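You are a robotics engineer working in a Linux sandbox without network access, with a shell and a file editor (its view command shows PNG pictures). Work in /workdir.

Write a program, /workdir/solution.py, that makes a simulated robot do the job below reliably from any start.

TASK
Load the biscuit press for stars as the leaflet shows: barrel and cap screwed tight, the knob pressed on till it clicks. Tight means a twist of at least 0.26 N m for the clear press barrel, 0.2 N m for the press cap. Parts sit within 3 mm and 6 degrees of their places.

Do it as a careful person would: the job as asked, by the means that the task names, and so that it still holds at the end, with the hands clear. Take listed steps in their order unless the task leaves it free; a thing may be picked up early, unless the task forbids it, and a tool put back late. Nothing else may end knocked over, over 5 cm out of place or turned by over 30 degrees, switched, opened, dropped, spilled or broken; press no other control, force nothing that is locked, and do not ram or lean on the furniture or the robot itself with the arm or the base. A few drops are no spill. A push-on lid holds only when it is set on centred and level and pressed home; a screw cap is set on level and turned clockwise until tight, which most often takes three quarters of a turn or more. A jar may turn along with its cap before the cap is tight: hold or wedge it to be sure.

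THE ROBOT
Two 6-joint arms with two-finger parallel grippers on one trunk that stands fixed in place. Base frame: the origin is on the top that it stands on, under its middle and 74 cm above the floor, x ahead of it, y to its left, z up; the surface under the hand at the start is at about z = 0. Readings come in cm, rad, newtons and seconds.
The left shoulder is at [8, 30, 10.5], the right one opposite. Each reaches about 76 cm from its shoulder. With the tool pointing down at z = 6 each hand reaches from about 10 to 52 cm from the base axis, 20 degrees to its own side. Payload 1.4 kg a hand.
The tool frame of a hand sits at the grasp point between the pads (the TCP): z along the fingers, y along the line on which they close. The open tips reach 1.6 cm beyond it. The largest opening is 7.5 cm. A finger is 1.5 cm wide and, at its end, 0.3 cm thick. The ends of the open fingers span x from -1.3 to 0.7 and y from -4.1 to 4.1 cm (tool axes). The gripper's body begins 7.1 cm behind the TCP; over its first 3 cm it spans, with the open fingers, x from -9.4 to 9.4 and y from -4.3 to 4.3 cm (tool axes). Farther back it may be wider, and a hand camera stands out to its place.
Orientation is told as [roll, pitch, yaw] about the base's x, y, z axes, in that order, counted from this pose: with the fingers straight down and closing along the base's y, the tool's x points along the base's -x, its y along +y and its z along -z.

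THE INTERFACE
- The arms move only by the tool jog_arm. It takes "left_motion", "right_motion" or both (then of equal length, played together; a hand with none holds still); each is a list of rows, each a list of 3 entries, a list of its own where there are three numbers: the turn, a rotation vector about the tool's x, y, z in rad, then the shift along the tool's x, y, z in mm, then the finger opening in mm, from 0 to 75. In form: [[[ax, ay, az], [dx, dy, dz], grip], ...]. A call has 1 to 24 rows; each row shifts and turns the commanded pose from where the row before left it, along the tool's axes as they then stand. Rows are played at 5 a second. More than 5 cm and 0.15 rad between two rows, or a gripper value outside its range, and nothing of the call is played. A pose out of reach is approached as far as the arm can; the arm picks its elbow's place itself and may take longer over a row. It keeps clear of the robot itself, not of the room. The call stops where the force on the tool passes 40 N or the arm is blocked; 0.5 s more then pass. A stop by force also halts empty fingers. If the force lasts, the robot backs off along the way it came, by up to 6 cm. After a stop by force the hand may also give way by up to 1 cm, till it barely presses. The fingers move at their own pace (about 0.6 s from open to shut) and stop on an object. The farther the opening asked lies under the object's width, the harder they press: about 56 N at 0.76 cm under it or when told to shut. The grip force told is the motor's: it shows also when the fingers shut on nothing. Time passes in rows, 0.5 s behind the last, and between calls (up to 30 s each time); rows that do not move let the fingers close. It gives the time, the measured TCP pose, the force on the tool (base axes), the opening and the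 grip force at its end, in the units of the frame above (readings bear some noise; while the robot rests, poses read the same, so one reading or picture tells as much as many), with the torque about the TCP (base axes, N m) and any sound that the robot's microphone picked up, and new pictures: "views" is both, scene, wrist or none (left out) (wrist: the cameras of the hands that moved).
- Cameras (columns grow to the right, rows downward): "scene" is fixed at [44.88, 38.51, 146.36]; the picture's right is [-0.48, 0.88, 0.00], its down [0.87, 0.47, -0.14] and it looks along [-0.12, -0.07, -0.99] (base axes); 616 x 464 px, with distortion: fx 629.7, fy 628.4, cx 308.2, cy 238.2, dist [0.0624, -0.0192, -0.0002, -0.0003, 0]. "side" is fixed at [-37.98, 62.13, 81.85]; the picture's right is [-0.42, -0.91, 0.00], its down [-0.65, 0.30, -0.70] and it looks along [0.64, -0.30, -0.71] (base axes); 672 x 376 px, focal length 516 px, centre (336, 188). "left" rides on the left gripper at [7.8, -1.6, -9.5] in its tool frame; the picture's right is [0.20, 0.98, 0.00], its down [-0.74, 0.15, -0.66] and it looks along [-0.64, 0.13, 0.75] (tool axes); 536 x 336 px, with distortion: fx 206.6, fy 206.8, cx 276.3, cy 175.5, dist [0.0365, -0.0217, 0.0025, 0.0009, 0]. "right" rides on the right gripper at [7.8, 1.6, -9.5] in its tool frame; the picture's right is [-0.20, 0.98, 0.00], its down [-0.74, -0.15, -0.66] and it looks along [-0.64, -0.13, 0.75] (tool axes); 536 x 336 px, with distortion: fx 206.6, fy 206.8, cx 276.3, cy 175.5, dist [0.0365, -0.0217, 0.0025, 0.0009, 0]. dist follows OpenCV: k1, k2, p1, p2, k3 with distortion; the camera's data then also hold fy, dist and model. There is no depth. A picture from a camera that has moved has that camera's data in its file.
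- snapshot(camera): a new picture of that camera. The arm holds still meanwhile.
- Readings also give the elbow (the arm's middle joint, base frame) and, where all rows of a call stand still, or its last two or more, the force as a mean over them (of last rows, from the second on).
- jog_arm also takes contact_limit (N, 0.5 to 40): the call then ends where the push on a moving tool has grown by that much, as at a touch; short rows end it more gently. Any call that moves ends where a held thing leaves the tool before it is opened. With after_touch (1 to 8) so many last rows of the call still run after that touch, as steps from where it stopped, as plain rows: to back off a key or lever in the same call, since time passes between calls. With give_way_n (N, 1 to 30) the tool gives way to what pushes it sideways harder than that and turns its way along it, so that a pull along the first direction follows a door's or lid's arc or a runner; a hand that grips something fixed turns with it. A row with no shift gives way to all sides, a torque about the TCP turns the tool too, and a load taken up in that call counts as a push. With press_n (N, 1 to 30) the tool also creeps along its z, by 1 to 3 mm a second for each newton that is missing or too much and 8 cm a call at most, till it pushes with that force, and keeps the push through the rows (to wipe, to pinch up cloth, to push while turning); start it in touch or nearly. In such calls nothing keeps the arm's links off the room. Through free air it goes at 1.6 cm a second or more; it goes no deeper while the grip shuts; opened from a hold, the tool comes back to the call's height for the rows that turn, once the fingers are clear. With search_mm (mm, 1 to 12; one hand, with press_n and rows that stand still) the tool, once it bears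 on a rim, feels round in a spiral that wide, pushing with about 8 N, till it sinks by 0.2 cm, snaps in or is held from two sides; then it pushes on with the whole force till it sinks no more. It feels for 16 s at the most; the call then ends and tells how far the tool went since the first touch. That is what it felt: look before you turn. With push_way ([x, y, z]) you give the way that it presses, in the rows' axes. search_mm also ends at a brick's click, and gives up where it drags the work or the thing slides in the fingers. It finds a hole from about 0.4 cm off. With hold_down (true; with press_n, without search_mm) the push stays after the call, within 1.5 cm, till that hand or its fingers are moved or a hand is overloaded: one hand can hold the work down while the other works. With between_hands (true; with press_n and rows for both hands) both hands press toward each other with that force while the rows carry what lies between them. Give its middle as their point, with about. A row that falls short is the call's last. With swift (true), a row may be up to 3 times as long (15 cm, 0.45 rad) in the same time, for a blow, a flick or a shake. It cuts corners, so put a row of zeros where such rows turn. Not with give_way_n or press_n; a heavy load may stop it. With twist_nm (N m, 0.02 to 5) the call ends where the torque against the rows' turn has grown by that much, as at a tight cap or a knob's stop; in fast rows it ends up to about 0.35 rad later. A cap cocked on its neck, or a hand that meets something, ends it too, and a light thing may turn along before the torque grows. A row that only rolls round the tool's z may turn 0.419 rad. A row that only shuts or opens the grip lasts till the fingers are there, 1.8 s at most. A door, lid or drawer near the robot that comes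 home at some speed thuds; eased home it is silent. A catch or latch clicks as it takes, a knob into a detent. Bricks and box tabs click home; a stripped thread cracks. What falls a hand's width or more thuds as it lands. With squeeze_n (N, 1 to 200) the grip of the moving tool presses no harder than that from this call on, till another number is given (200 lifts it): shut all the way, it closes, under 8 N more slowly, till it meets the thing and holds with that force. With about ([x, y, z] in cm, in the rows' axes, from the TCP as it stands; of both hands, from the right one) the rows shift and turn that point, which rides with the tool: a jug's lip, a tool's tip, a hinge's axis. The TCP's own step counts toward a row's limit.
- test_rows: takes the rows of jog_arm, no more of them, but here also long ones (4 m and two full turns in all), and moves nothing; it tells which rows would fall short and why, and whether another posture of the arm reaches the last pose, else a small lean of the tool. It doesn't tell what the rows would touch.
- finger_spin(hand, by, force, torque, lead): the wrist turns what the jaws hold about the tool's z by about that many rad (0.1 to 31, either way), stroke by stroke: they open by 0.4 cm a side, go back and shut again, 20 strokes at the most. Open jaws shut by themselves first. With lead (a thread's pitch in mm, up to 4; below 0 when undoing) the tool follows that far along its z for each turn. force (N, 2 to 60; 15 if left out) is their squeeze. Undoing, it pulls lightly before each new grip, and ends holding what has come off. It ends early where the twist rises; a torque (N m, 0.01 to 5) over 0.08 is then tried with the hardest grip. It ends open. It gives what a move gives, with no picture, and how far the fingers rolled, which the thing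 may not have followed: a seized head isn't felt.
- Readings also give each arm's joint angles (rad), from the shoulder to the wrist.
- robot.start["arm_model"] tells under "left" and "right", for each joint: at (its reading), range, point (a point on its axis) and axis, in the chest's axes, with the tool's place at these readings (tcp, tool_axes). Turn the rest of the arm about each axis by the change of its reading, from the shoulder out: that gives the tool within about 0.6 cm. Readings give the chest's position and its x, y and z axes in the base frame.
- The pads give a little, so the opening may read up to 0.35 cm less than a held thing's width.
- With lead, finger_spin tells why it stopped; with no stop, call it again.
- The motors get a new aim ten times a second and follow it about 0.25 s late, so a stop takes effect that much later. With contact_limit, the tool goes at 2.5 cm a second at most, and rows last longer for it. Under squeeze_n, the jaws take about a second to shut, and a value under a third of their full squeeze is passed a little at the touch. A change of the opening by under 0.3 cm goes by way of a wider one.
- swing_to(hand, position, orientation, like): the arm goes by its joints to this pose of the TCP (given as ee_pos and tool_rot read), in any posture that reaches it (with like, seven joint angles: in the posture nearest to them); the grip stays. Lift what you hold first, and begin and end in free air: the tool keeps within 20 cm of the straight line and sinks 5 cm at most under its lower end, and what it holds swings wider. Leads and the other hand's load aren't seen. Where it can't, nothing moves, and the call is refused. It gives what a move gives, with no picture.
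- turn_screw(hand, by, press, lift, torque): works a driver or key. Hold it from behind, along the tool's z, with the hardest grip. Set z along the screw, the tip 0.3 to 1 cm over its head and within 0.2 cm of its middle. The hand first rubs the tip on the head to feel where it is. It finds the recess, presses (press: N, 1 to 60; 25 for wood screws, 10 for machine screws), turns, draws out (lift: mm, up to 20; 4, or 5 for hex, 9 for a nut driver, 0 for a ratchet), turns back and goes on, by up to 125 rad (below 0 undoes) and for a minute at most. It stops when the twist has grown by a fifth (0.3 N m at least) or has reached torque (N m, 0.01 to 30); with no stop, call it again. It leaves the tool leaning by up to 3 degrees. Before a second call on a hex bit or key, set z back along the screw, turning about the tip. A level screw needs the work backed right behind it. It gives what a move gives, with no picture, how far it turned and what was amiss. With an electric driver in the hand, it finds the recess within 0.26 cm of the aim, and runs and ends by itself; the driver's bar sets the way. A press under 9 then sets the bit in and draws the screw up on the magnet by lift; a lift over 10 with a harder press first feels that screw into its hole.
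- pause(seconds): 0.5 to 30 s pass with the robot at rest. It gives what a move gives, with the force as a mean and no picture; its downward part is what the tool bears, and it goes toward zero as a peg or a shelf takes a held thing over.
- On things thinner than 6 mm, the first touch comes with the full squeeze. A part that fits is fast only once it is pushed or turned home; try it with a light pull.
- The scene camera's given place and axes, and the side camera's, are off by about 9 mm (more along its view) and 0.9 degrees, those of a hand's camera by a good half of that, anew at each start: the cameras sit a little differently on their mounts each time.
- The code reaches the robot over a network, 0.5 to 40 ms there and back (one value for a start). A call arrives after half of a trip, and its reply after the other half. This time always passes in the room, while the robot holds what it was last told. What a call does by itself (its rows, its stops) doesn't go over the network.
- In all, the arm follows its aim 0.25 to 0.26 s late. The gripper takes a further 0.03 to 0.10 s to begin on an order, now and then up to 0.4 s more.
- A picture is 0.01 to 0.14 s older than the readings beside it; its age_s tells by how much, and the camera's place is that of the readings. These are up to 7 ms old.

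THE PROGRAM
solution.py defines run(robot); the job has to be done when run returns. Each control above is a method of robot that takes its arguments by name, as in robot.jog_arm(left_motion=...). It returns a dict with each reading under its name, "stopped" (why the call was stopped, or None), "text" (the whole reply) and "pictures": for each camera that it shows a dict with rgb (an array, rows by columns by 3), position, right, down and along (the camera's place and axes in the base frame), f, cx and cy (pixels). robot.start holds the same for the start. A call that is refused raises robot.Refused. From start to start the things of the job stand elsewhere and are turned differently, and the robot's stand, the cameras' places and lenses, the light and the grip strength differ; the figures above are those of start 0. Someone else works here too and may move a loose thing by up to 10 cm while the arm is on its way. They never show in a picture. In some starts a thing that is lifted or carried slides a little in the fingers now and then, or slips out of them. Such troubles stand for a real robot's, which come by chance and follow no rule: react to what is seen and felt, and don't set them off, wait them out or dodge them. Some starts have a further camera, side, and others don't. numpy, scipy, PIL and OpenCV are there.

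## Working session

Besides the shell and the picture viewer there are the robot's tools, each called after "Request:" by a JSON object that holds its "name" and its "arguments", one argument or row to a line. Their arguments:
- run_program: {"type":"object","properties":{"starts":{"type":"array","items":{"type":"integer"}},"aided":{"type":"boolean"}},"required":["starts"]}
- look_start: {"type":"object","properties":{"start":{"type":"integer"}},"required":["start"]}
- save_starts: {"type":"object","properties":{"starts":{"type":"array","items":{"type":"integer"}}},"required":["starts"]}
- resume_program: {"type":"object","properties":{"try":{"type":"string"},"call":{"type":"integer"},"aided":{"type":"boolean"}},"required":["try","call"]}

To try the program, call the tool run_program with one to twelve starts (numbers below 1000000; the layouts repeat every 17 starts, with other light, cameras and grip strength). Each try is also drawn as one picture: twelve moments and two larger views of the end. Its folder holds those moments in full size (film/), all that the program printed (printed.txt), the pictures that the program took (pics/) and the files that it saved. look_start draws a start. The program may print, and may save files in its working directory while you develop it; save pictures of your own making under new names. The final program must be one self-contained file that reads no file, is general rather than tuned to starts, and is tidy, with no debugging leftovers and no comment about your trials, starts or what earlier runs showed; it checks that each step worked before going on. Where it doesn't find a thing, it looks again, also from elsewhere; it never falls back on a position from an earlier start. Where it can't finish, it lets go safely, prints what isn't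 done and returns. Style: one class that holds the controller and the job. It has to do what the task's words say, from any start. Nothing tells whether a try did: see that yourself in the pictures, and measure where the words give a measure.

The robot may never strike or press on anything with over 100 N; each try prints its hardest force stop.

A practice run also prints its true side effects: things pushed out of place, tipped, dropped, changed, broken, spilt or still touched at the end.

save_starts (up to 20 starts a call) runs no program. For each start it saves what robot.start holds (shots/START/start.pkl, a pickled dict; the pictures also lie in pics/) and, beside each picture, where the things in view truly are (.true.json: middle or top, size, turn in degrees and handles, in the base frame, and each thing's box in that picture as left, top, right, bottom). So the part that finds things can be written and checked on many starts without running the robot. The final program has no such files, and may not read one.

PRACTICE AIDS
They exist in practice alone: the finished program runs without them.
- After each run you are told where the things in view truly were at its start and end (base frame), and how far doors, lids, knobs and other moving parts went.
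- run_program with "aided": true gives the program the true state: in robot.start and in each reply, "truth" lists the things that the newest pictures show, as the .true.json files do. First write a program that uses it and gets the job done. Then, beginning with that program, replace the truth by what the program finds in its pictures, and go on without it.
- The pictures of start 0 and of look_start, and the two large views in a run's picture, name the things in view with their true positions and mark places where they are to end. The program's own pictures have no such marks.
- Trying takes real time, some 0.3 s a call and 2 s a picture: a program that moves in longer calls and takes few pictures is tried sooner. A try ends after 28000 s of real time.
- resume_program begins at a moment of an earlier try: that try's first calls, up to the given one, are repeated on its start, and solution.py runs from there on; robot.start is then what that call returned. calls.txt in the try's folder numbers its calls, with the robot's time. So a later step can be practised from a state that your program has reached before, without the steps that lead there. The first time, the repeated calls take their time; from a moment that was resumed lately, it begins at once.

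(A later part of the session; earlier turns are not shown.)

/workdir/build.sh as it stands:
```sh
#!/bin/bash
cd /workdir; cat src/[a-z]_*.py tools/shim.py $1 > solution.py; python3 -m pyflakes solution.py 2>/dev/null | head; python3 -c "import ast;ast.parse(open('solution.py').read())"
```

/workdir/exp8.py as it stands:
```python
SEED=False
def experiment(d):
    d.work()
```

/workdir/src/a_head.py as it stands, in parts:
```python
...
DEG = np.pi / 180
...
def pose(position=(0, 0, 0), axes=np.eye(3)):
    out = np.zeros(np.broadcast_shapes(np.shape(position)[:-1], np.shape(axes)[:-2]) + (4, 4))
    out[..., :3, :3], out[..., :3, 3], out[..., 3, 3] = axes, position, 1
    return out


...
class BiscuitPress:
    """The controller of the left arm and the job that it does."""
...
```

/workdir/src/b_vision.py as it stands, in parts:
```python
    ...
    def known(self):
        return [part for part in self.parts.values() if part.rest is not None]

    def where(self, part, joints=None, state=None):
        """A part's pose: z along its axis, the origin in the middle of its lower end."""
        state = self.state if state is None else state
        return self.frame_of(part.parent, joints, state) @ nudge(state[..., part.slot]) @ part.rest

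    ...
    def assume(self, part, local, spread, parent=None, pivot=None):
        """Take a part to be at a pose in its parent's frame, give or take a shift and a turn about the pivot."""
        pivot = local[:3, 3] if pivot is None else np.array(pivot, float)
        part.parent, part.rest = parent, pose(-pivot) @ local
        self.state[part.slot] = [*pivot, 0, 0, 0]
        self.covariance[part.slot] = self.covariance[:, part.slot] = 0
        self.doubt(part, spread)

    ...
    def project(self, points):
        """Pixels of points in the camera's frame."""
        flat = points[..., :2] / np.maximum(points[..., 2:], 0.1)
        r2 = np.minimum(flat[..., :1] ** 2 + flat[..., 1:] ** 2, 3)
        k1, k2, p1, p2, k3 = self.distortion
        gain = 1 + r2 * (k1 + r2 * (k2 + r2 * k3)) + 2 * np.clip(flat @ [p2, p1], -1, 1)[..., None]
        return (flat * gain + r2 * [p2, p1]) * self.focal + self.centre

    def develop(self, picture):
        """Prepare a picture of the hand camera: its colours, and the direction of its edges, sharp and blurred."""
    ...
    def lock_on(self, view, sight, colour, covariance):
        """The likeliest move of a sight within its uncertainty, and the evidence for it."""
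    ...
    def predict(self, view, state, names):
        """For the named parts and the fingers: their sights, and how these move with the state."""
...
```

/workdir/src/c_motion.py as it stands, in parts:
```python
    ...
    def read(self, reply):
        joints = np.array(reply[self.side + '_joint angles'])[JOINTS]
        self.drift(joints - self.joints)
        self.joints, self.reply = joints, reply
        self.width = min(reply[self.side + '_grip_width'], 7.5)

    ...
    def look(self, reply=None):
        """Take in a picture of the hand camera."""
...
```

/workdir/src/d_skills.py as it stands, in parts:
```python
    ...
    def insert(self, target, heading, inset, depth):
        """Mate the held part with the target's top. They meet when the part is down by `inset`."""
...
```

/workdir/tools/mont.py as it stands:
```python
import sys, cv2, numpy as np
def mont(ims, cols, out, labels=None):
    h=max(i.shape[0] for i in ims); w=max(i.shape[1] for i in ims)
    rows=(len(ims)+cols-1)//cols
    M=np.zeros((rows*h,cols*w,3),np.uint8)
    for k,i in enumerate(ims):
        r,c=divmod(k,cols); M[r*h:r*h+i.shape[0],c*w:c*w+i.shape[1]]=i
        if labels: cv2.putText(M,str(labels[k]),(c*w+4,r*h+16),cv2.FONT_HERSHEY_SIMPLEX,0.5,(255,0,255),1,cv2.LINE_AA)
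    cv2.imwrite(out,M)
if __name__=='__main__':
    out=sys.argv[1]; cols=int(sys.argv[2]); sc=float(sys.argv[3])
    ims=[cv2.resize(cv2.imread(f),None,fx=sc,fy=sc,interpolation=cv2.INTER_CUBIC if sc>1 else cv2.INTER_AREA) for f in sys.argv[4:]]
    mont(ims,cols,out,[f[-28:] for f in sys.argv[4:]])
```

```bash
cd /workdir; sed -n 260,460p src/d_skills.py; cat tools/shim.py tools/fake.py tools/fnd.py
```

```text
                break
            self.look()
        self.note('lined')

    def lower(self, place, point):
        turns = self.trim(apply(self.grasped(), Z[None] * point)[0], place)
        self.shift(turns * [0, 1, 0, 0, 0, 0], pace=0.25)

    def hover(self, target, heading, level):
        """Hold the part level a little above the pose in which its lower end is at a level over the target's top."""
        self.glide(self.bring(self.top(target) + (level + 1.1) * Z, heading), look=True)
        self.expect(target, in_view=True)
        self.expect(self.held, in_view=True)
        joints = self.reach(self.bring(self.top(target) + level * Z, heading))[0]
        self.shift(joints - self.joints - [0, 0.45 / (norm(self.top(target)[:2] - self.base[:2]) - 2), 0, 0, 0, 0], pace=1)

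    def approach(self, part, target):
        """Fetch a part to just beyond the target's top, where the camera sees them both. Returns its heading."""
        self.take(part, self.top(target))
        heading, planned = self.station(self.top(target), skip=self.mounted()), self.top(target)
        if heading is None:
            raise Failed(f'no room to fit the {part.name}')
        self.doubt(self.parts['foot'], 0.2 * STANDING)
        self.travel(self.reach(self.bring(planned + revolve(3, 2.5, heading), heading))[0])
        self.note('aside')
        self.expect(target)
        self.expect(part)
        if norm(self.top(target) - planned) > 2:
            raise Failed('the press has been moved')
        return heading

    def depth(self, target):
        """How far the held part's lower end is under the target's top."""
        return self.top(target)[2] - self.where(self.held)[2, 3]

    def insert(self, target, heading, inset, depth):
        """Mate the held part with the target's top. They meet when the part is down by `inset`."""
        for attempt in range(5):
            self.hover(target, heading, -inset)
            self.creep_over(lambda: self.top(target), inset)
            self.lower(self.top(target) - 0.3 * Z, inset)
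            self.glide(self.bring(self.top(target) - (inset + depth + 0.5) * Z, heading), pace=0.4, look=True)
            self.note(f'down {self.depth(target):.2f}')
            if self.depth(target) > inset + depth - 0.1:
                return
        raise Failed(f'the {self.held.name} does not fit on the {target.name}')

    def leave(self):
        """Let the held part go to its seat, and draw back."""
        part, foot = self.held, self.parts['foot']
        self.release(pose(Z * SEATS[part.name]), [0.1, 0.1, 0.15, 2 * DEG, 2 * DEG, 0], 'foot')
        self.doubt(foot, 0.2 * STANDING)
        self.rise(max(self.hull(foot)[:, 2].max() + 2.5 - self.tool()[2, 3], 3))
        self.note('left', part.name)

    def seated(self, part):
        """Whether the last picture shows a part level in its seat."""
        local = inverse(self.where(self.parts['foot'])) @ self.where(part)
        return (self.view.shown.get(part.name, 0) > SURE and local[2, 2] > np.cos(6 * DEG)
                and abs(local[2, 3] - SEATS[part.name]) < 0.3)

    def above_tips(self):
        """How far the held part's lower end is over the fingertips."""
        return self.where(self.held)[2, 3] - apply(self.tool(), TIPS)[:, 2].min()

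    def grip_in_place(self, part):
        """Bring the fingers round a part that is on the press already."""
        plan = self.plan_pick(part, GRIPS[part.name][3])
        if not plan:
            raise Failed(f'no room to grip the {part.name}')
        self.reach_for(part, *plan)
        return plan

    def bear(self, push):
        """Push straight down with so many newtons."""
        self.push, self.bias = push, np.zeros(6)
        self.play([self.joints], pace=0.8)

    # ------------------------------------------------------------------ screwing

    def arc(self, centre, angle):
        """Joint angles that turn the tool about the upright through a point, as far as it can, and how far that is."""
        angles = np.linspace(0, angle, 2 + int(abs(angle) / 0.1))
        goals = pose(centre, turn(angles[:, None] * Z)) @ pose(-centre) @ self.tool()
        path, room = self.solve(goals, self.joints)
        count = np.cumprod(((room > 0.06) & (self.clearance(path, skip=self.mounted()) > 1))[1:]).sum()
        return path[1:count + 1], abs(angles[count])

    def heading(self):
        return np.arctan2(-self.tool()[1, 0], -self.tool()[0, 0])

    def regrip(self, part):
        """Open the fingers, turn back anticlockwise and grip the part again."""
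        height, _, _, tilts = GRIPS[part.name]
        self.fingers(7.5, look=True)
        self.play(self.arc(self.middle(part), 4.2)[0], look=True)
        self.expect(part)
        goal = pose(self.where(part)[:3, 3], turn(Z * self.heading())) @ self.grips(height, tilts[0])[0]
        self.glide(goal)
        self.settle(PAD, apply(goal, PAD[None])[0], fine=0.003)
        self.shut(part)

    def screw(self, part, turns):
        """Turn the gripped part clockwise, pressing on it so that the foot stays put."""
        for stroke in range(14):
            path, angle = self.arc(apply(self.tool(), PAD[None])[0], -min(2 * np.pi * turns, 4.2))
            self.bear(12)
            self.play(path)
            self.note(f'turned {angle:.1f}')
            self.bear(0)
            turns, part.turns = turns - angle / (2 * np.pi), part.turns + angle / (2 * np.pi)
            self.doubt(self.parts['foot'], 0.4 * STANDING)
            self.assume(part, pose(Z * (SEATS[part.name] + PITCH * max(TURNS - part.turns, 0))), [0.03, 0.03, 0.1, 0, 0, 0], 'foot')
            if turns < 0.02:
                return
            self.regrip(part)
        raise Failed(f'no room to turn the {part.name}')

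    def twist(self):
        """The twist on the held press, as the mean of what the two arms feel."""
        placed, felt = self.where(self.held), []
        for side in ('left', 'right'):
            lever = (self.reply[side + '_ee_pos'] - placed[:3, 3]) / 100
            felt.append(placed[:3, 2] @ (self.reply[side + '_wrist_torque'] + np.cross(lever, self.reply[side + '_ft_force'])))
        return (felt[0] - felt[1]) / 2

    def lift_press(self, part):
        """Lift the press by the gripped part, and see that the foot comes with it."""
        foot = self.parts['foot']
        self.look()
        standing, tilt = self.where(foot), np.arccos(-self.tool()[2, 2]) / DEG
        spin = pose(axes=standing[:3, :3].T @ turn(Z * self.heading()))
        self.shut_on(foot, spin, self.grips(self.handle(foot)[0], tilt)[0])
        self.rise(2.5)
        self.note('lifted', part.name)
        if self.view.shown.get('foot', 1) < SEEN:
            self.assume(part, inverse(self.tool()) @ self.where(part), 0.3 * SLIDING, 'hand', PAD)
            self.assume(foot, standing, 0.3 * STANDING)
            self.held, part.width, part.turns = part, self.width, 0
            raise Failed(f'the thread of the {part.name} has not taken')

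    def tighten(self):
        """Twist the held press while the other hand holds its foot. Returns whether it got tight."""
        foot = self.parts['foot']
        self.travel(self.reach(nudge(np.array(MEETING)) @ pose(axes=turn(-14 * DEG * Z)) @ inverse(self.grasped()))[0])
        self.note('there')
        self.expect(foot)
        self.other.hold(self.where(foot))
        self.play()
        placed, start, zero, twists = self.where(foot), self.tool(), self.twist(), [0, 0]
        for angle in np.arange(0.04, 1.3, 0.04):
            joints, room = self.solve(pose(placed[:3, 3], turn(-angle * placed[:3, 2])) @ pose(-placed[:3, 3]) @ start, self.joints)
            if room < 0.02 or self.play([joints]):
                break
            twists.append(self.twist() - zero)
            if np.mean(twists[-2:]) > TIGHT:
                break
        self.note(f'twists {np.round(twists[2:], 2)}')
        self.other.withdraw()
        self.doubt(foot, SLIDING)
        self.look()
        self.note('twisted')
        return np.mean(twists[-2:]) > TIGHT

    def get_ready(self):
        """For the right arm: rise between wall and leaflet to where it waits."""
        self.look(self.robot.start)
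        for joints, pace in zip(RISING, (2, 3, 4.5)):
            if self.play([joints], pace, look=True):
                raise Failed('the right arm was held up')
        self.surveying = False

    def hold(self, placed):
        """For the right arm: come over the leaflet and grip the foot, which is near a pose."""
        foot = self.parts['foot']
        self.assume(foot, placed, [0.4, 0.4, 0.4, DEG, DEG, DEG])
        self.assume(self.parts['barrel'], pose(Z * SEATS['barrel']), np.zeros(6), 'foot')
        towards = inverse(placed)[:3, :3] @ revolve(1, 0, 75 * DEG)
        grip = pose(axes=turn(Z * np.arctan2(towards[1], towards[0]))) @ self.grips(2.2, 80)[0]

        def goal(short):
            return self.solve(self.where(foot) @ grip @ pose(-short * Z), np.array([1.15, *RISING[-1][1:]]))[0]

        self.retreat = [[goal(9)[0], *RISING[-1][1:]], RISING[-1]]
        self.play([self.retreat[0], goal(9)], 4.5, look=True)
        self.retreat.insert(0, self.joints)
        for short in (7, 4, 0):
            self.expect(foot, in_view=True)
            self.play([goal(short)], 1.5, look=short > 0)
        self.fingers(0, squeeze_n=60)
        self.note('holding')
        if abs(self.width - GRIPS['foot'][1]) > 0.35:
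            raise Failed('the right hand did not get hold of the foot')

    def withdraw(self):
        """For the right arm: let go and return to where it waits."""
        if self.retreat:
            self.fingers(7.5)
            self.play(self.retreat, 3.5)
            self.retreat = []


# ===================================================================== development shim
import pickle, time, traceback
NAMES={'press foot':'foot','star disc':'star disc','sealing ring':'ring','clear press barrel':'barrel','roll of chilled dough':'dough','plunger':'plunger','press cap':'cap','brass stop sleeve':'sleeve','palm knob':'knob','ribbon disc':'ribbon disc','clover disc':'clover disc'}
np.set_printoptions(precision=2,suppress=True,linewidth=200)
class Logged:
    def __init__(s,robot):
        s.r=robot; s.start=robot.start; s.Refused=robot.Refused; s.log=[]; s.truth={}; s.fresh=set(); s.keep('start',{},robot.start); s.n=0
    def keep(s,name,kw,o):
        d=dict(o); d['call']=name; d['kw']=kw; s.log.append(d)
        if o.get('pictures'):
            s.fresh=set()
            for t in o.get('truth') or []: s.truth[NAMES.get(t['name'],t['name'])]=t; s.fresh.add(NAMES.get(t['name'],t['name']))
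    def __getattr__(s,name):
        def f(**kw):
            o=getattr(s.r,name)(**kw); s.keep(name,kw,o); s.n+=1; return o
        return f
class Dev(BiscuitPress):
    def __init__(s,robot,side='left'):
        s.seeded=set(); s.watch=['foot']
        if len(robot.start.get('pictures') or {})<3: robot.start=pickle.load(open('/workdir/shots/1/start.pkl','rb'))
        super().__init__(robot,side)
    def say(s,*a):
        with open('dev.txt','a') as f: print(*a,file=f)
    def tested(s,text):
        if 'every row is in reach' not in text: s.say('   test_rows:',text[:300])
    def look(s,reply=None):
        if SEED and s.side=='left': s.seed()
        super().look(reply); v=s.view
        s.robot.log[-1]['snap']=dict(state=s.state.copy(),parts={p.name:(p.rest,p.parent) for p in s.known()},side=s.side,joints=v.joints,width=v.width,shown=v.shown,matched=v.matched)
    def seed(s):
        for n,t in s.robot.truth.items():
            if n in s.seeded: continue
            s.seeded.add(n); c=np.array(t['centre'])
            if n in s.parts and t['tilt']==0: s.assume(s.parts[n],pose([*c[:2],t['foot_top_z'][0]]),0.4*STANDING)
            if n=='disc rest': s.rest=pose([*c[:2],0],turn(Z*t['yaw']*DEG))
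            if n=='leaflet': s.leaflet=pose([*c[:2],0],turn(Z*(t['yaw']+180)*DEG))@pose([0,9.65,0],turn(X*35.5*DEG))
    def note(s,tag,*names):
        o=s.reply; r1=lambda v,n=1:'['+' '.join(f'{x:.{n}f}' for x in v)+']'
        if tag.startswith('find'): return s.say(f'[{s.robot.n}] {tag}',s.robot.truth.get(tag[5:].split(' 0.')[0],{}).get('centre'))
        line=f"[{s.robot.n}] {tag} F={r1(o[s.side+'_ft_force'],0)} w={s.width}"
        ex=[l for l in o['text'].split('\n') if not l.startswith(('left','right','chest','time_s','pictures','truth','stops so far'))]
        if ex: line+=' '+str(ex)
        if s.robot.log[-1].get('pictures') and s.view:
            for n in dict.fromkeys([*names,*([s.held.name] if s.held else []),*getattr(s,'watch',())]):
                p=s.parts[n]
                if n in s.robot.fresh and p.rest is not None:
                    t=s.robot.truth[n]; W=s.where(p); c=apply(W,Z[None]*p.height/2)[0]; sh=s.view.shown.get(n)
                    line+=f" | {n[:4]} {r1(t['centre'])} t{t['tilt']} d{r1(c-t['centre'],2)} t{np.arccos(min(1,W[2,2]))/DEG:.1f}"+(f" ev{sh:.2f}" if sh is not None else '')
        s.say(line+(' R' if s.side=='right' else ''))
    def checkpoint(s,tag):
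        f=lambda x:{k:v for k,v in x.__dict__.items() if k not in('robot','view','other')}
        pickle.dump((f(s),f(s.other),s.robot.truth),open(f'ck_{tag.replace(" ","_")}.pkl','wb')); s.say(f'== {tag} after call {s.robot.n} t={s.reply["time_s"]}')
    def restore(s,path):
        d,o,tr=pickle.load(open(path,'rb')); s.__dict__.update(d); s.other.__dict__.update(o); s.robot.truth={**tr,**s.robot.truth}
def run(robot):
    r=Logged(robot); d=Dev(r)
    try: experiment(d)
    except Exception: d.say(traceback.format_exc()); print(traceback.format_exc()[-300:])
    finally: pickle.dump(r.log,open('log.pkl','wb'))
# kinematic stand-in for the robot: checks planning only
import sys,os,glob,json,pickle
exec(open('/workdir/solution.py').read())
def things(s):
    T={}
    for f in glob.glob(f'/workdir/shots/{s}/pics/*.true.json'):
        for t in json.load(open(f))['things']: T[t['name']]=t
    return list(T.values())
class Fake:
    class Refused(Exception): pass
    def __init__(s,n,truth=None):
        s.start=pickle.load(open(f'/workdir/shots/{n}/start.pkl','rb')); s.start['truth']=truth or things(n); s.start.setdefault('stopped',None); s.start.setdefault('text','')
        s.A={k:Record(B=BiscuitPress(s,k),w=7.5) for k in ('left','right')}; s.t=0; s.calls=0; s.pics=0
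        for a in s.A.values(): a.q=a.B.joints; a.T=a.B.reading(a.q)
    def reply(s,text='',pic=False):
        o={'stopped':None,'text':text,'time_s':s.t,'pictures':{'left':None} if pic else {}}
        for k,a in s.A.items(): o.update({k+'_joint angles':np.insert(a.q,2,0),k+'_grip_width':a.w,k+'_ft_force':np.zeros(3),k+'_wrist_torque':np.zeros(3),k+'_ee_pos':a.T[:3,3],k+'_grasp_force':0})
        return o
    def jog_arm(s,left_motion=None,right_motion=None,views=None,**kw):
        rows=left_motion or right_motion; a=s.A['left' if left_motion else 'right']
        assert 1<=len(rows)<=24; text=''; s.calls+=1; s.pics+=bool(views)
        for r,d,g in rows:
            assert norm(np.array(r))<=0.15 and norm(np.array(d))<=50 and 0<=g<=75,(r,d,g)
            a.T=a.T@pose(np.array(d)/10,turn(r)); q,room=a.B.solve(a.T,a.q); s.t+=.2
            if room<0: text='out of reach'; a.q=np.clip(q,*a.B.limits.T); a.T=a.B.reading(a.q); print('  short',room,q); break
            a.q=q
            if g: a.w=g/10
            elif 'squeeze_n' in kw:
                f=sys._getframe()
                while f.f_code.co_name not in('shut_on','regrip','hold'): f=f.f_back
                v=f.f_locals; a.w=GRIPS[(v.get('handle') or v.get('part') or v['foot']).name][1]
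        s.t+=.5; return s.reply(text,views)
    def snapshot(s,camera): s.pics+=1; return {'pictures':{'left':None}}
    def test_rows(s,left_motion): return {'text':'every row is in reach'}
class Blind(Dev):
    def look(s,reply=None):
        if s.side=='left': s.seed()
        v=Record(shown={n:Record(score=1,share=1,distance=10) for n in PARTS},joints=s.joints,matched=list(PARTS)); s.views=[v]; return v
    def say(s,*a):
        if VERB: print(*a)
    def checkpoint(s,tag): s.tag=tag
    def twist(s): s.tw=getattr(s,'tw',0)+0.1; return s.tw
VERB=False
if __name__=='__main__':
    os.chdir('/tmp'); FRICTION*=0; STIFFNESS=STIFFNESS*1e6
    for n in map(int,sys.argv[1:]):
        t0=time.time(); f=Fake(n); d=Blind(Logged(f))
        try: experiment(d); r='ok'
        except Failed as e: r=f'FAILED at {d.tag}: {e} '+str([x.name for x in traceback.extract_tb(e.__traceback__)][2:])
        print(n,f.calls,f.pics,round(f.t),round(time.time()-t0),d.where(d.parts['foot'])[:2,3],r,flush=True)
import sys,pickle,glob,time; sys.path.insert(0,'/workdir/tools')
from see import *
exec(open('/workdir/tools/shim.py').read().split('class Logged')[0])
def replay(run):
    L,B=load(run); T={}
    for o in L[:17]:
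        if 'left_joint angles' in o: B.read(o)
        if 'snap' in o and o['snap']['side']=='left': B.look(o)
        for t in (o.get('truth') or []) if o.get('pictures') else []: T[NAMES.get(t['name'],t['name'])]=t
    B.surveying=False
    return L,B,T
if __name__=='__main__':
  for run in sys.argv[1:]:
    L,B,T=replay(run); t0=time.time(); out=run[-7:]
    for n in ('clover disc','ribbon disc','ring','star disc','foot','cap','dough','knob','sleeve','barrel','plunger'):
        p=B.parts[n]; level=1.8*(p.height<1)
        if n=='foot': B.find_leaflet(B.views)
        ok=B.find(p,B.views,[pose(Z*level)],B.vacant(p,level))
        fs=sorted(B.finds,key=lambda f:-f[0]); sc=[f[0] for f in fs if f is fs[0] or norm(f[2][p.slot]-fs[0][2][p.slot])>1]+[0,0]
        e=norm(apply(B.where(p),Z[None]*p.height/2)[0]-T[n]['centre']) if ok else -1
        out+=f" {n[:3]} {sc[0]*100:2.0f}/{sc[1]*100:2.0f} {e:.1f}"
    print(out,'max %.2f'%max(norm(apply(B.where(p),Z[None]*p.height/2)[0]-T[p.name]['centre']) for p in B.known()),round(time.time()-t0),flush=True)
```

```bash
cd /workdir; sed -n 185,205p src/b_vision.py; ./build.sh exp8.py; python3 -m pyflakes solution.py | head
```

```text
        nx, ny = sight.normals[::1 + len(sight.points) // 70].T
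        grain = sample(view.soft if soft else view.grain, pixels(sight.points, 70))
        score = np.maximum((grain[..., 0] * (nx * nx - ny * ny) + grain[..., 1] * 2 * nx * ny).mean(1), 0)
        if len(sight.skin) > 3:
            score = score * self.coloured(sample(view.image, pixels(sight.skin, 24)), colour).mean(1)
        return score

    def lock_on(self, view, sight, colour, covariance):
        """The likeliest move of a sight within its uncertainty, and the evidence for it."""
        values, vectors = np.linalg.eigh(covariance)
        root = vectors * np.sqrt(np.maximum(values, 0))
        shift = self.project(sight.points + root.T[:, None, :3] + np.cross(root.T[:, None, 3:], sight.points - sight.middle))
        blur = np.sqrt((norm(shift - self.project(sight.points)) ** 2).mean(1)) + 1e-6
        random, best, reach = np.random.default_rng(0), np.zeros((1, 6)), 1.5 * blur.max()
        while True:
            count = int(np.clip(30 * reach ** 2, 60, 2000))
            tries = best[np.arange(count) % len(best)] + random.normal(size=(count, 6)) * np.minimum(1.5, reach / blur)
            tries = np.vstack([best, tries])
            score = self.evidence(view, sight, colour, tries @ root.T, soft=reach > 2.5)
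            order = np.argsort(0.006 * (tries ** 2).sum(1) - score)
            if reach < 0.7:
python3.13: No module named pyflakes
```

Request:
{"name": "run_program", "arguments": {
  "starts": [2,4,8],
  "aided": true
}}

```text
start 2: the program ran to its end; ended at 616 s after 396 calls; force stops 0; side effects: none; picture: runs/022_start2/film.png
truly, at the start (base frame, cm): press foot middle [34.9, 27.2, 1.6], turned 87.0 degrees; star disc middle [50.5, 20.2, 2.0], turned 177.0 degrees; sealing ring middle [51.2, 35.0, 2.0], turned 177.0 degrees; roll of chilled dough middle [67.6, 6.9, 4.5], turned 87.0 degrees; plunger middle [16.2, 17.6, 5.0], turned 37.0 degrees; brass stop sleeve middle [26.8, 31.3, 1.1], turned 95.0 degrees; clear press barrel middle [31.7, 16.3, 5.5], turned -22.0 degrees; press cap middle [20.6, 38.2, 1.4], turned 57.0 degrees; palm knob middle [26.0, 8.0, 1.7], turned -10.0 degrees; clover disc middle [50.8, 27.6, 2.0], turned 177.0 degrees; disc rest middle [50.7, 23.9, 0.9], turned 87.0 degrees; leaflet middle [33.2, -10.0, 13.3], turned -170.0 degrees; ribbon disc middle [50.2, 12.8, 2.0], turned 177.0 degrees; dough dish middle [63.0, 15.5, 0.5], turned -180.0 degrees
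truly, at the end (base frame, cm): press foot middle [29.4, 17.9, 1.6], turned -62.0 degrees; star disc middle [29.4, 17.9, 1.8], turned 119.0 degrees; sealing ring middle [29.4, 17.9, 2.2], turned -61.0 degrees; roll of chilled dough middle [67.6, 6.9, 4.5], turned 87.0 degrees; plunger middle [16.2, 17.6, 5.0], turned 37.0 degrees; brass stop sleeve middle [26.8, 31.3, 1.1], turned 95.0 degrees; clear press barrel middle [29.4, 17.9, 7.9], turned -142.0 degrees; press cap middle [20.6, 38.2, 1.4], turned 57.0 degrees; palm knob middle [26.0, 8.0, 1.7], turned -10.0 degrees; ribbon disc middle [50.2, 12.8, 2.0], turned 177.0 degrees; disc rest middle [50.7, 23.9, 0.9], turned 87.0 degrees; clover disc middle [50.8, 27.6, 2.0], turned 177.0 degrees; leaflet middle [33.2, -10.0, 13.3], turned -170.0 degrees; dough dish middle [63.0, 15.5, 0.5], turned -180.0 degrees
Stopped because the right hand did not get hold of the foot. Not done: barrel, dough, plunger, cap, sleeve, knob.

start 4: the program ran to its end; ended at 388 s after 222 calls; force stops 0; side effects: none; picture: runs/022_start4/film.png
truly, at the start (base frame, cm): press foot middle [20.4, 35.2, 1.6], turned 88.0 degrees; star disc middle [51.9, 19.1, 2.0], turned 176.0 degrees; sealing ring middle [53.0, 33.9, 2.0], turned 176.0 degrees; roll of chilled dough middle [41.5, 16.5, 4.5], turned -117.0 degrees; plunger middle [42.2, 24.7, 5.0], turned 39.0 degrees; brass stop sleeve middle [32.8, 6.6, 1.1], turned 170.0 degrees; clear press barrel middle [27.0, 13.2, 5.5], turned 164.0 degrees; press cap middle [26.8, 24.5, 1.4], turned 2.0 degrees; palm knob middle [11.4, 11.5, 1.7], turned 38.0 degrees; clover disc middle [52.5, 26.5, 2.0], turned 176.0 degrees; disc rest middle [52.2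, 22.8, 0.9], turned 86.0 degrees; leaflet middle [32.9, -9.0, 13.3], turned 177.0 degrees; ribbon disc middle [51.4, 11.8, 2.0], turned 176.0 degrees; dough dish middle [63.0, 15.5, 0.5], turned -180.0 degrees
truly, at the end (base frame, cm): press foot middle [22.0, 12.0, 1.6], turned -27.0 degrees; star disc middle [22.0, 12.1, 1.8], turned 31.0 degrees; sealing ring middle [21.9, 12.1, 2.2], turned -121.0 degrees; roll of chilled dough middle [32.0, 31.6, 4.5], turned -102.0 degrees; plunger middle [42.2, 24.7, 5.0], turned 39.0 degrees; brass stop sleeve middle [32.8, 6.6, 1.1], turned 170.0 degrees; clear press barrel middle [22.0, 12.0, 7.9], turned 130.0 degrees; press cap middle [26.8, 24.5, 1.4], turned 2.0 degrees; palm knob middle [11.4, 11.5, 1.7], turned 38.0 degrees; clover disc middle [52.5, 26.5, 2.0], turned 176.0 degrees; disc rest middle [52.2, 22.8, 0.9], turned 86.0 degrees; ribbon disc middle [51.4, 11.8, 2.0], turned 176.0 degrees; dough dish middle [63.0, 15.5, 0.5], turned -180.0 degrees; leaflet middle [32.9, -9.0, 13.3], turned 177.0 degrees
Stopped because the foot is nowhere to be seen. Not done: dough, plunger, cap, sleeve, knob.

start 8: the program ran to its end; ended at 674 s after 314 calls; force stops 0; side effects: none; picture: runs/022_start8/film.png
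truly, at the start (base frame, cm): press foot middle [30.6, 37.3, 1.6], turned -10.0 degrees; star disc middle [52.2, 16.1, 2.0], turned -179.0 degrees; sealing ring middle [52.0, 30.9, 2.0], turned -179.0 degrees; roll of chilled dough middle [42.0, 27.5, 4.5], turned 69.0 degrees; plunger middle [33.6, 15.5, 5.0], turned -92.0 degrees; brass stop sleeve middle [38.0, 33.5, 1.1], turned -52.0 degrees; clear press barrel middle [23.1, 24.0, 5.5], turned -167.0 degrees; press cap middle [33.7, 24.1, 1.4], turned -173.0 degrees; palm knob middle [22.2, 34.0, 1.7], turned -81.0 degrees; clover disc middle [52.1, 23.5, 2.0], turned -179.0 degrees; disc rest middle [52.1, 19.8, 0.9], turned 91.0 degrees; leaflet middle [43.0, -10.6, 13.3], turned 167.0 degrees; ribbon disc middle [52.3, 8.7, 2.0], turned -179.0 degrees; dough dish middle [63.0, 15.5, 0.5], turned -180.0 degrees
truly, at the end (base frame, cm): press foot middle [19.5, 13.3, 1.6], turned -69.0 degrees; star disc middle [19.4, 13.4, 1.8], turned -128.0 degrees; sealing ring middle [19.5, 13.3, 2.2], turned 83.0 degrees; roll of chilled dough middle [-9.2, 15.6, 2.0], turned -81.0 degrees; plunger middle [33.6, 15.5, 5.0], turned -92.0 degrees; brass stop sleeve middle [38.0, 33.5, 1.1], turned -52.0 degrees; clear press barrel middle [19.5, 13.3, 7.9], turned 127.0 degrees; press cap middle [33.7, 24.1, 1.4], turned -173.0 degrees; palm knob middle [22.2, 34.0, 1.7], turned -81.0 degrees; copper kettle middle [-23.0, 6.5, 4.5], turned -165.0 degrees; leaflet middle [43.0, -10.6, 13.3], turned 167.0 degrees; iron warmer stand middle [-49.5, 10.0, 8.5], turned -180.0 degrees
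Stopped because no clear way for the arm. Not done: dough, plunger, cap, sleeve, knob.
Could not stand back because the dough is not where it was.
```

```bash
cd /workdir; cut -c1-230 runs/022_start2/dev.txt | head -90
```

```text
[16] find clover disc 0.62 [50.95 27.54  1.99] [50.8, 27.6, 2.0]
[16] find ribbon disc 0.72 [50.86 12.21  1.99] [50.2, 12.8, 2.0]
[16] find ring 0.62 [51.46 34.75  1.96] [51.2, 35.0, 2.0]
[16] find star disc 0.64 [50.94 19.81  1.99] [50.5, 20.2, 2.0]
[16] find foot 0.64 [35.1  27.08  1.59] [34.9, 27.2, 1.6]
[16] find cap 0.72 [20.74 38.19  1.37] [20.6, 38.2, 1.4]
[16] find dough 0.74 [67.8   6.44  4.52] [67.6, 6.9, 4.5]
[16] find knob 0.54 [25.89  7.71  1.71] [26.0, 8.0, 1.7]
[16] find barrel 0.55 [31.56 16.09  5.51] [31.7, 16.3, 5.5]
[16] find sleeve 0.67 [26.91 31.29  1.08] [26.8, 31.3, 1.1]
[16] find plunger 0.37 [16.08 17.72  4.93] [16.2, 17.6, 5.0]
[16] find plunger 0.37 [16.08 17.72  4.93] [16.2, 17.6, 5.0]
[20] find plunger 0.40 [16.07 17.65  4.93] [16.2, 17.6, 5.0]
== foot after call 23 t=69.1
== star disc after call 23 t=69.1
[36] picked F=[-2 0 -1] w=4.83 | star [50.6 20.2 4.3] t0 d[0.04 -0.29 -0.08] t1.6 ev0.76 | foot [34.9 27.2 1.6] t0 d[0.09 -0.09 -0.03] t0.0
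[38] aside F=[-0 0 1] w=4.83 | star [37.7 27.1 5.7] t2 d[0.12 -0.05 -0.08] t1.0 ev0.89 | foot [34.9 27.2 1.6] t0 d[0.03 -0.06 -0.03] t0.0 ev0.68
[47] lined F=[-1 0 -1] w=4.83 | star [34.9 27.2 4.4] t1 d[0.08 -0.09 -0.06] t1.2 ev0.90 | foot [34.9 27.2 1.6] t0 d[0.04 -0.10 -0.03] t0.0 ev0.66
[50] left F=[-0 0 -0] w=6.44 | star [34.9 27.2 1.8] t0 d[0.14 -0.08 -0.07] t0.7 ev0.88 | foot [34.9 27.2 1.6] t0 d[0.05 -0.09 -0.03] t0.0 ev0.73
== ring after call 50 t=104.8
[60] picked F=[-1 0 0] w=4.84 | ring [51.5 35.0 5.0] t4 d[0.11 -0.22 -0.02] t3.1 ev0.88 | foot [34.9 27.2 1.6] t0 d[0.03 -0.09 -0.03] t0.0
[62] aside F=[1 -0 1] w=4.84 | ring [37.8 26.7 5.9] t1 d[-0.00 -0.06 0.09] t0.7 ev0.89 | foot [34.9 27.2 1.6] t0 d[0.04 -0.06 -0.03] t0.0 ev0.72
[70] lined F=[-0 1 -1] w=4.84 | ring [35.0 27.2 4.1] t2 d[0.02 -0.08 -0.02] t1.4 ev0.83 | foot [34.9 27.2 1.6] t0 d[0.03 -0.09 -0.04] t0.0 ev0.75
[73] left F=[0 -1 -1] w=6.46 | ring [34.9 27.3 2.2] t0 d[-0.04 -0.17 0.07] t0.5 ev0.69 | foot [34.9 27.2 1.6] t0 d[0.01 -0.09 -0.04] t0.0 ev0.68
== barrel after call 73 t=131.4
[82] picked F=[-1 2 -2] w=5.01 | barr [31.7 16.2 7.8] t0 d[0.00 -0.09 -0.07] t0.2 ev0.45 | foot [34.9 27.2 1.6] t0 d[-0.00 -0.08 -0.03] t0.0 ev0.73
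[84] aside F=[1 -0 -0] w=5.01 | barr [37.7 27.4 10.9] t1 d[0.06 -0.15 -0.08] t0.2 ev0.36 | foot [34.9 27.2 1.6] t0 d[-0.01 -0.09 -0.03] t0.0 ev0.65
[105] lined F=[-0 0 -1] w=5.01 | barr [34.9 27.2 9.0] t1 d[-0.08 -0.11 -0.02] t1.4 ev0.55 | foot [34.9 27.2 1.6] t0 d[-0.03 -0.08 -0.03] t0.0 ev0.68
[107] down 0.22 F=[0 0 4] w=5.01 | barr [34.9 27.3 8.5] t0 d[-0.04 -0.12 -0.05] t0.3 ev0.50 | foot [34.9 27.3 1.6] t0 d[-0.03 -0.17 -0.03] t0.0 ev0.70
== barrel_on after call 107 t=161.8
[109] turned 1.9 F=[-2 -0 9] w=5.01
[119] turned 3.5 F=[-1 1 8] w=5.0
[128] turned 3.5 F=[-1 -2 9] w=5.01
[137] turned 3.5 F=[-2 -0 10] w=5.01
[146] turned 3.6 F=[1 -1 10] w=5.02
[156] turned 3.6 F=[-0 -1 10] w=5.02
[164] turned 0.2 F=[0 0 12] w=5.07
== barrel_screwed after call 165 t=278.2
[168] lifted F=[0 -0 -2] w=5.07 | barr [35.0 27.4 9.7] t0 d[-0.03 -0.19 0.07] t0.2 ev0.64 | foot [34.9 27.4 3.4] t0 d[0.06 -0.15 0.04] t0.2 ev0.67
[169] there F=[0 -0 -1] w=5.07 | foot [29.4 18.0 22.5] t25 d[-0.22 0.13 0.03] t25.6 ev0.54
[171] NOT SEEN foot {'foot': np.float64(0.050678606541369464), 'barrel': np.float64(0.19937931718501772)} F=[1 1 1] w=7.5 | foot [29.3 18.0 22.5] t25 d[-0.01 -1.68 -0.15] t26.5 ev0.05 R
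[173] NOT SEEN foot {'foot': np.float64(0.005875167309439512), 'barrel': np.float64(0.16973955890851306)} F=[-0 -0 -0] w=7.5 | foot [29.3 18.0 22.5] t25 d[-2.11 -0.72 -0.14] t26.4 ev0.01 R
[174] NOT SEEN foot {'foot': np.float64(0.20100699536960973), 'barrel': np.float64(0.2458877791978702)} F=[-0 -0 -0] w=7.5 | foot [29.3 18.0 22.5] t25 d[-2.11 -0.72 -0.14] t26.4 ev0.20 R
[174] FAILED the foot is not where it was F=[0 -0 -1] w=5.07 | foot [29.3 18.0 22.5] t25 d[-0.12 0.13 0.03] t25.6 ev0.54
[182] put F=[-1 -0 2] w=5.07
== barrel_on after call 191 t=314.6
[193] turned 1.9 F=[-1 2 10] w=5.02
[201] turned 1.3 F=[0 -1 10] w=5.07
== barrel_screwed after call 202 t=335.6
[205] lifted F=[-1 0 -2] w=5.07 | barr [28.1 18.5 10.1] t1 d[-0.09 -0.03 0.00] t0.9 ev0.59 | foot [28.0 18.6 3.8] t1 d[-0.06 -0.07 -0.00] t0.9 ev0.69
[206] there F=[-0 -1 -2] w=5.07 | foot [29.1 18.4 22.3] t25 d[-0.20 0.08 0.04] t25.5 ev0.57
[208] NOT SEEN foot {'foot': np.float64(0.0), 'barrel': np.float64(0.20917055445443775)} F=[-1 1 0] w=7.5 | foot [29.1 18.4 22.3] t25 d[-0.54 -0.59 0.70] t25.5 ev0.00 R
[210] NOT SEEN foot {'foot': np.float64(0.0), 'barrel': np.float64(0.20459700869012534)} F=[0 0 0] w=7.5 | foot [29.1 18.4 22.3] t25 d[-2.00 -0.24 0.68] t25.4 ev0.00 R
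[213] holding F=[-0 -1 -1] w=0.01 R
[213] FAILED the right hand did not get hold of the foot F=[-0 -1 -2] w=5.07
[221] put F=[0 0 3] w=5.07
== barrel_on after call 230 t=372.3
[232] turned 2.0 F=[-1 1 12] w=5.08
[240] turned 0.0 F=[-1 1 11] w=5.06
[247] turned 0.0 F=[2 -0 12] w=5.06
[255] turned 0.0 F=[1 -2 9] w=5.09
[263] turned 1.2 F=[-0 -1 10] w=5.08
== barrel_screwed after call 264 t=418.2
[267] lifted F=[-1 -0 -2] w=5.08 | barr [28.3 19.0 9.9] t1 d[-0.05 -0.04 0.00] t1.1 ev0.55 | foot [28.2 19.1 3.6] t1 d[-0.05 -0.06 -0.00] t1.1 ev0.65
[268] there F=[-1 -0 -2] w=5.08 | foot [29.2 18.1 22.6] t25 d[-0.14 0.06 -0.03] t25.7 ev0.58
[269] NOT SEEN foot {'foot': np.float64(0.14165726052467487), 'barrel': np.float64(0.17121255267805735)} F=[1 1 0] w=7.48 | foot [29.2 18.1 22.6] t25 d[-0.14 0.06 -0.03] t25.7 ev0.14 R
[272] NOT SEEN foot {'foot': np.float64(0.014747999826807147), 'barrel': np.float64(0.12779964198896512)} F=[-1 -0 -1] w=7.48 ['the right forearm leant on something, up to 27 N'] | foot [29.2 18.1 22.6] t25 d[-0.57 -3.31 -0.42] t3
[275] holding F=[-1 -1 -0] w=0.01 R
[275] FAILED the right hand did not get hold of the foot F=[-1 -0 -2] w=5.08
[283] put F=[0 -0 6] w=5.08
== barrel_on after call 291 t=454.3
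[293] turned 1.9 F=[-1 1 10] w=5.05
[301] turned 1.3 F=[0 -1 10] w=5.05
== barrel_screwed after call 302 t=475.2
[305] lifted F=[-1 1 -1] w=5.05 | barr [28.2 18.8 10.2] t1 d[-0.04 -0.05 0.04] t1.0 ev0.53 | foot [28.1 18.9 3.9] t1 d[-0.02 -0.09 0.04] t1.0 ev0.69
[306] there F=[0 -0 -2] w=5.05 | foot [29.1 18.2 22.5] t25 d[-0.13 0.07 0.06] t25.8 ev0.56
[308] NOT SEEN foot {'foot': np.float64(0.0), 'barrel': np.float64(0.1572196024867581)} F=[1 -1 -0] w=7.48 | foot [29.1 18.2 22.5] t25 d[-0.76 -0.06 0.85] t24.5 ev0.00 R
[310] NOT SEEN foot {'foot': np.float64(0.0), 'barrel': np.float64(0.2481123608262697)} F=[-0 -1 -1] w=7.48 | foot [29.1 18.2 22.5] t25 d[0.24 0.14 0.93] t24.5 ev0.00 R
[313] holding F=[0 -2 -0] w=0.0 R
[313] FAILED the right hand did not get hold of the foot F=[0 -0 -2] w=5.05
[316] JUMP foot 0.27 0.57 F=[-0 -1 -2] w=5.05 | foot [28.3 18.7 22.3] t22 d[0.19 -0.11 0.12] t24.1 ev0.56
[321] put F=[1 1 2] w=5.05
== barrel_on after call 328 t=510.0
[330] turned 1.9 F=[0 -2 10] w=5.1
[338] turned 1.3 F=[-1 -1 11] w=5.02
== barrel_screwed after call 339 t=531.2
[342] lifted F=[-1 0 -2] w=5.02 | barr [27.7 19.0 10.1] t1 d[-0.13 -0.05 0.11] t1.1 ev0.56 | foot [27.5 19.1 3.9] t1 d[-0.02 -0.09 -0.02] t1.1 ev0.69
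[343] there F=[-1 -0 -2] w=5.02 | foot [29.1 18.6 22.5] t25 d[-0.13 0.03 0.09] t25.6 ev0.54
[345] NOT SEEN foot {'foot': np.float64(0.0), 'barrel': np.float64(0.2489410949607795)} F=[-1 -1 0] w=7.5 | foot [29.1 18.6 22.6] t25 d[-0.00 -0.45 0.87] t24.9 ev0.00 R
[346] NOT SEEN foot {'foot': np.float64(0.0), 'barrel': np.float64(0.2495052284430801)} F=[-1 -1 0] w=7.5 | foot [29.1 18.6 22.6] t25 d[-0.00 -0.45 0.87] t24.9 ev0.00 R
```

```bash
cd /workdir; cat tools/see.py; sed -n 165,180p runs/022_start2/calls.txt | cut -c1-200; python3 tools/see.py runs/022_start2 1.3 2 170,171,172,173
```

```text
# see.py RUN scale cols calls|all [x0,y0,x1,y1] [raw]: wrist pictures with the filter's overlay
import sys,pickle,glob; sys.path.insert(0,'/workdir/tools')
exec(''.join(open(f).read() for f in sorted(glob.glob('/workdir/src/[a-z]_*.py'))))
from mont import mont
def load(run):
    L=pickle.load(open(run+'/log.pkl','rb'))
    st=L[0] if 'arm_model' in L[0] and len(L[0].get('pictures') or {})>=3 else pickle.load(open('/workdir/shots/1/start.pkl','rb'))
    return L,BiscuitPress(Record(start=st))
def restore(B,o):
    s=o['snap']; B.state=s['state'].copy(); B.joints=s['joints']; B.width=s['width']
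    for p in B.parts.values(): p.rest,p.parent=s['parts'].get(p.name,(None,None))
    B.held=next((p for p in B.known() if p.parent=='hand'),None)
    v=B.develop(o['pictures']['left']); v.matched=s['matched']; return v
def overlay(B,v,rgb,k,box,raw=False):
    x0,y0,x1,y1=box; im=cv2.resize(rgb[y0:y1,x0:x1,::-1],None,fx=k,fy=k,interpolation=cv2.INTER_CUBIC)
    if not raw:
      for n,s in B.predict(v,B.state,[p.name for p in B.known()]).items():
        for u in B.project(s.points)-[x0,y0]: cv2.circle(im,tuple(np.round(((u+.5)*k-.5)*16).astype(int)),9,(0,200,0) if n in v.matched else (255,0,255),-1,cv2.LINE_AA,4)
    return im
if __name__=='__main__':
    L,B=load(sys.argv[1]); k=float(sys.argv[2]); ok=[i for i,o in enumerate(L) if 'snap' in o and 'left' in (o.get('pictures') or {})]
    a=sys.argv[4]; idx=ok if a=='all' else [i for i in ok if int(a.split('-')[0])<=i<=int(a.split('-')[1])] if '-' in a else [min(ok,key=lambda i:abs(i-int(x))) for x in a.split(',')]
    box=list(map(int,sys.argv[5].split(','))) if len(sys.argv)>5 else (0,0,536,336)
    mont([overlay(B,restore(B,L[i]),L[i]['pictures']['left']['rgb'],k,box,len(sys.argv)>6) for i in idx],int(sys.argv[3]),'/workdir/out/m.png',idx)
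165 278.2 s jog_arm
166 278.3 s snapshot
167 279.2 s jog_arm
168 280.6 s jog_arm
169 284.7 s jog_arm
170 288.7 s jog_arm
171 290.2 s jog_arm
172 290.4 s snapshot
173 291.9 s jog_arm
174 292.0 s snapshot
175 292.9 s jog_arm
176 298.0 s jog_arm
177 299.3 s jog_arm
178 299.5 s test_rows
179 299.6 s test_rows
180 301.8 s jog_arm
```

```bash
cd /workdir; cat > tools/see.py <<'EOT'
# see.py RUN scale cols calls|all [x0,y0,x1,y1] [raw]: wrist pictures with the filter's overlay
import sys,pickle,glob; sys.path.insert(0,'/workdir/tools')
exec(''.join(open(f).read() for f in sorted(glob.glob('/workdir/src/[a-z]_*.py'))))
from mont import mont
def load(run):
    L=pickle.load(open(run+'/log.pkl','rb'))
    st=L[0] if 'arm_model' in L[0] and len(L[0].get('pictures') or {})>=3 else pickle.load(open('/workdir/shots/1/start.pkl','rb'))
    return L,BiscuitPress(Record(start=st))
def restore(B,o):
    s=o['snap']; B=B if s['side']=='left' else B.other; B.state=s['state'].copy(); B.joints=s['joints']; B.width=s['width']
    for p in B.parts.values(): p.rest,p.parent=s['parts'].get(p.name,(None,None))
    B.held=next((p for p in B.known() if p.parent=='hand'),None)
    v=B.develop(o['pictures'][s['side']]); v.matched=s['matched']; return B,v,o['pictures'][s['side']]['rgb']
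def overlay(B,v,rgb,k,box,raw=False):
    x0,y0,x1,y1=box; im=cv2.resize(rgb[y0:y1,x0:x1,::-1],None,fx=k,fy=k,interpolation=cv2.INTER_CUBIC)
    if not raw:
      for n,s in B.predict(v,B.state,[p.name for p in B.known()]).items():
        for u in B.project(s.points)-[x0,y0]: cv2.circle(im,tuple(np.round(((u+.5)*k-.5)*16).astype(int)),9,(0,200,0) if n in v.matched else (255,0,255),-1,cv2.LINE_AA,4)
    return im
if __name__=='__main__':
    L,B=load(sys.argv[1]); k=float(sys.argv[2]); ok=[i for i,o in enumerate(L) if 'snap' in o and o['snap']['side'] in (o.get('pictures') or {})]
    a=sys.argv[4]; idx=ok if a=='all' else [i for i in ok if int(a.split('-')[0])<=i<=int(a.split('-')[1])] if '-' in a else [min(ok,key=lambda i:abs(i-int(x))) for x in a.split(',')]
    box=list(map(int,sys.argv[5].split(','))) if len(sys.argv)>5 else (0,0,536,336)
    mont([overlay(*restore(B,L[i]),k,box,len(sys.argv)>6) for i in idx],int(sys.argv[3]),'/workdir/out/m.png',idx)
EOT
python3 tools/see.py runs/022_start2 1.3 2 170,171,173,207
```

```text
(no output)
```

View /workdir/out/m.png

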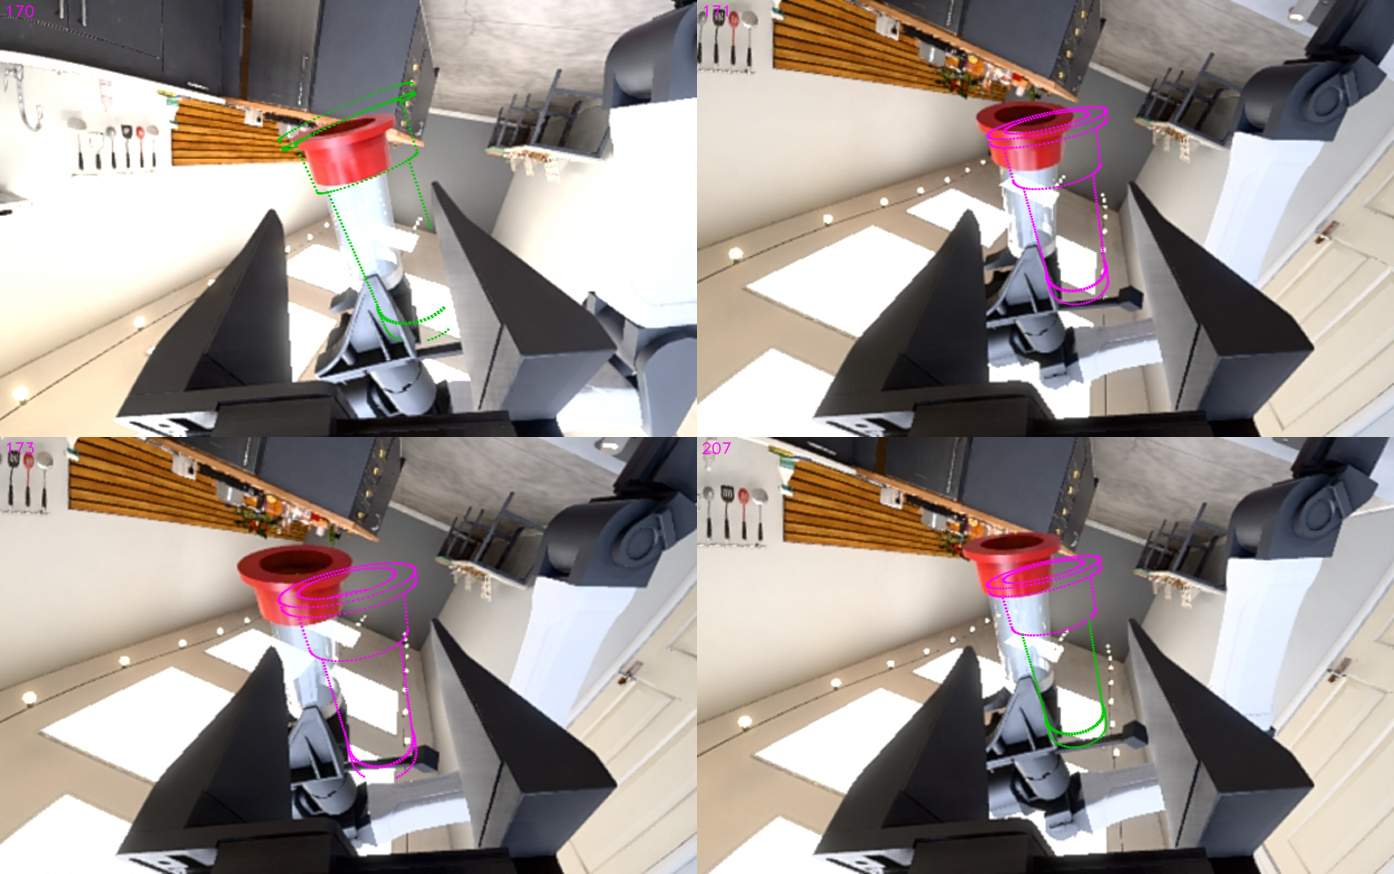

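```bash
cd /workdir; cat > /tmp/t1.py <<'EOT'
import sys; sys.path.insert(0,'/workdir/tools')
from see import *
np.set_printoptions(precision=2,suppress=True,linewidth=200)
ims=[]
for run in sys.argv[1:]:
    L,B=load(run); R=B.other; R.note=lambda *a:None
    idx=[i for i,o in enumerate(L) if 'snap' in o and o['snap']['side']=='right']
    print(run,idx[:8])
    R.look(L[0])
    for i in idx[:3]:
        R.read(L[i]); R.look(L[i]); print(i,R.view.shown,R.state[:6]/DEG,R.state[30:36])
    R.surveying=False
    i=idx[3]
    o=L[i-1]; restore(B,o); placed=B.where(B.parts['foot'])
    R.assume(R.parts['foot'],placed,[0.4,0.4,0.4,DEG,DEG,DEG]); R.assume(R.parts['barrel'],pose(Z*2.4),np.zeros(6),'foot')
    R.read(L[i]); v=R.develop(L[i]['pictures']['right']); v.matched=[]
    s=R.predict(v,R.state,['foot'])['foot']; C=s.rates@R.covariance@s.rates.T
    print('prior sd',np.sqrt(np.diag(C)),'middle',s.middle)
    print(R.lock_on(v,s,'red',C))
    ims.append(overlay(R,v,L[i]['pictures']['right']['rgb'],1.3,(0,0,536,336)))
    for o in L[i:i+1]:
        print([ (t['name'],t['centre']) for t in o['truth'] if 'foot' in t['name']], placed[:3,3])
mont(ims,2,'/workdir/out/m.png')
EOT
python3 /tmp/t1.py runs/022_start2 runs/022_start4 runs/022_start8
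```

```text
runs/022_start2 [20, 21, 22, 23, 170, 171, 172, 173]Traceback (most recent call last):
  File "/tmp/t1.py", line 11, in <module>
    R.read(L[i]); R.look(L[i]); print(i,R.view.shown,R.state[:6]/DEG,R.state[30:36])
                  ~~~~~~^^^^^^
  File "<string>", line 731, in look
KeyError: 'right'
```

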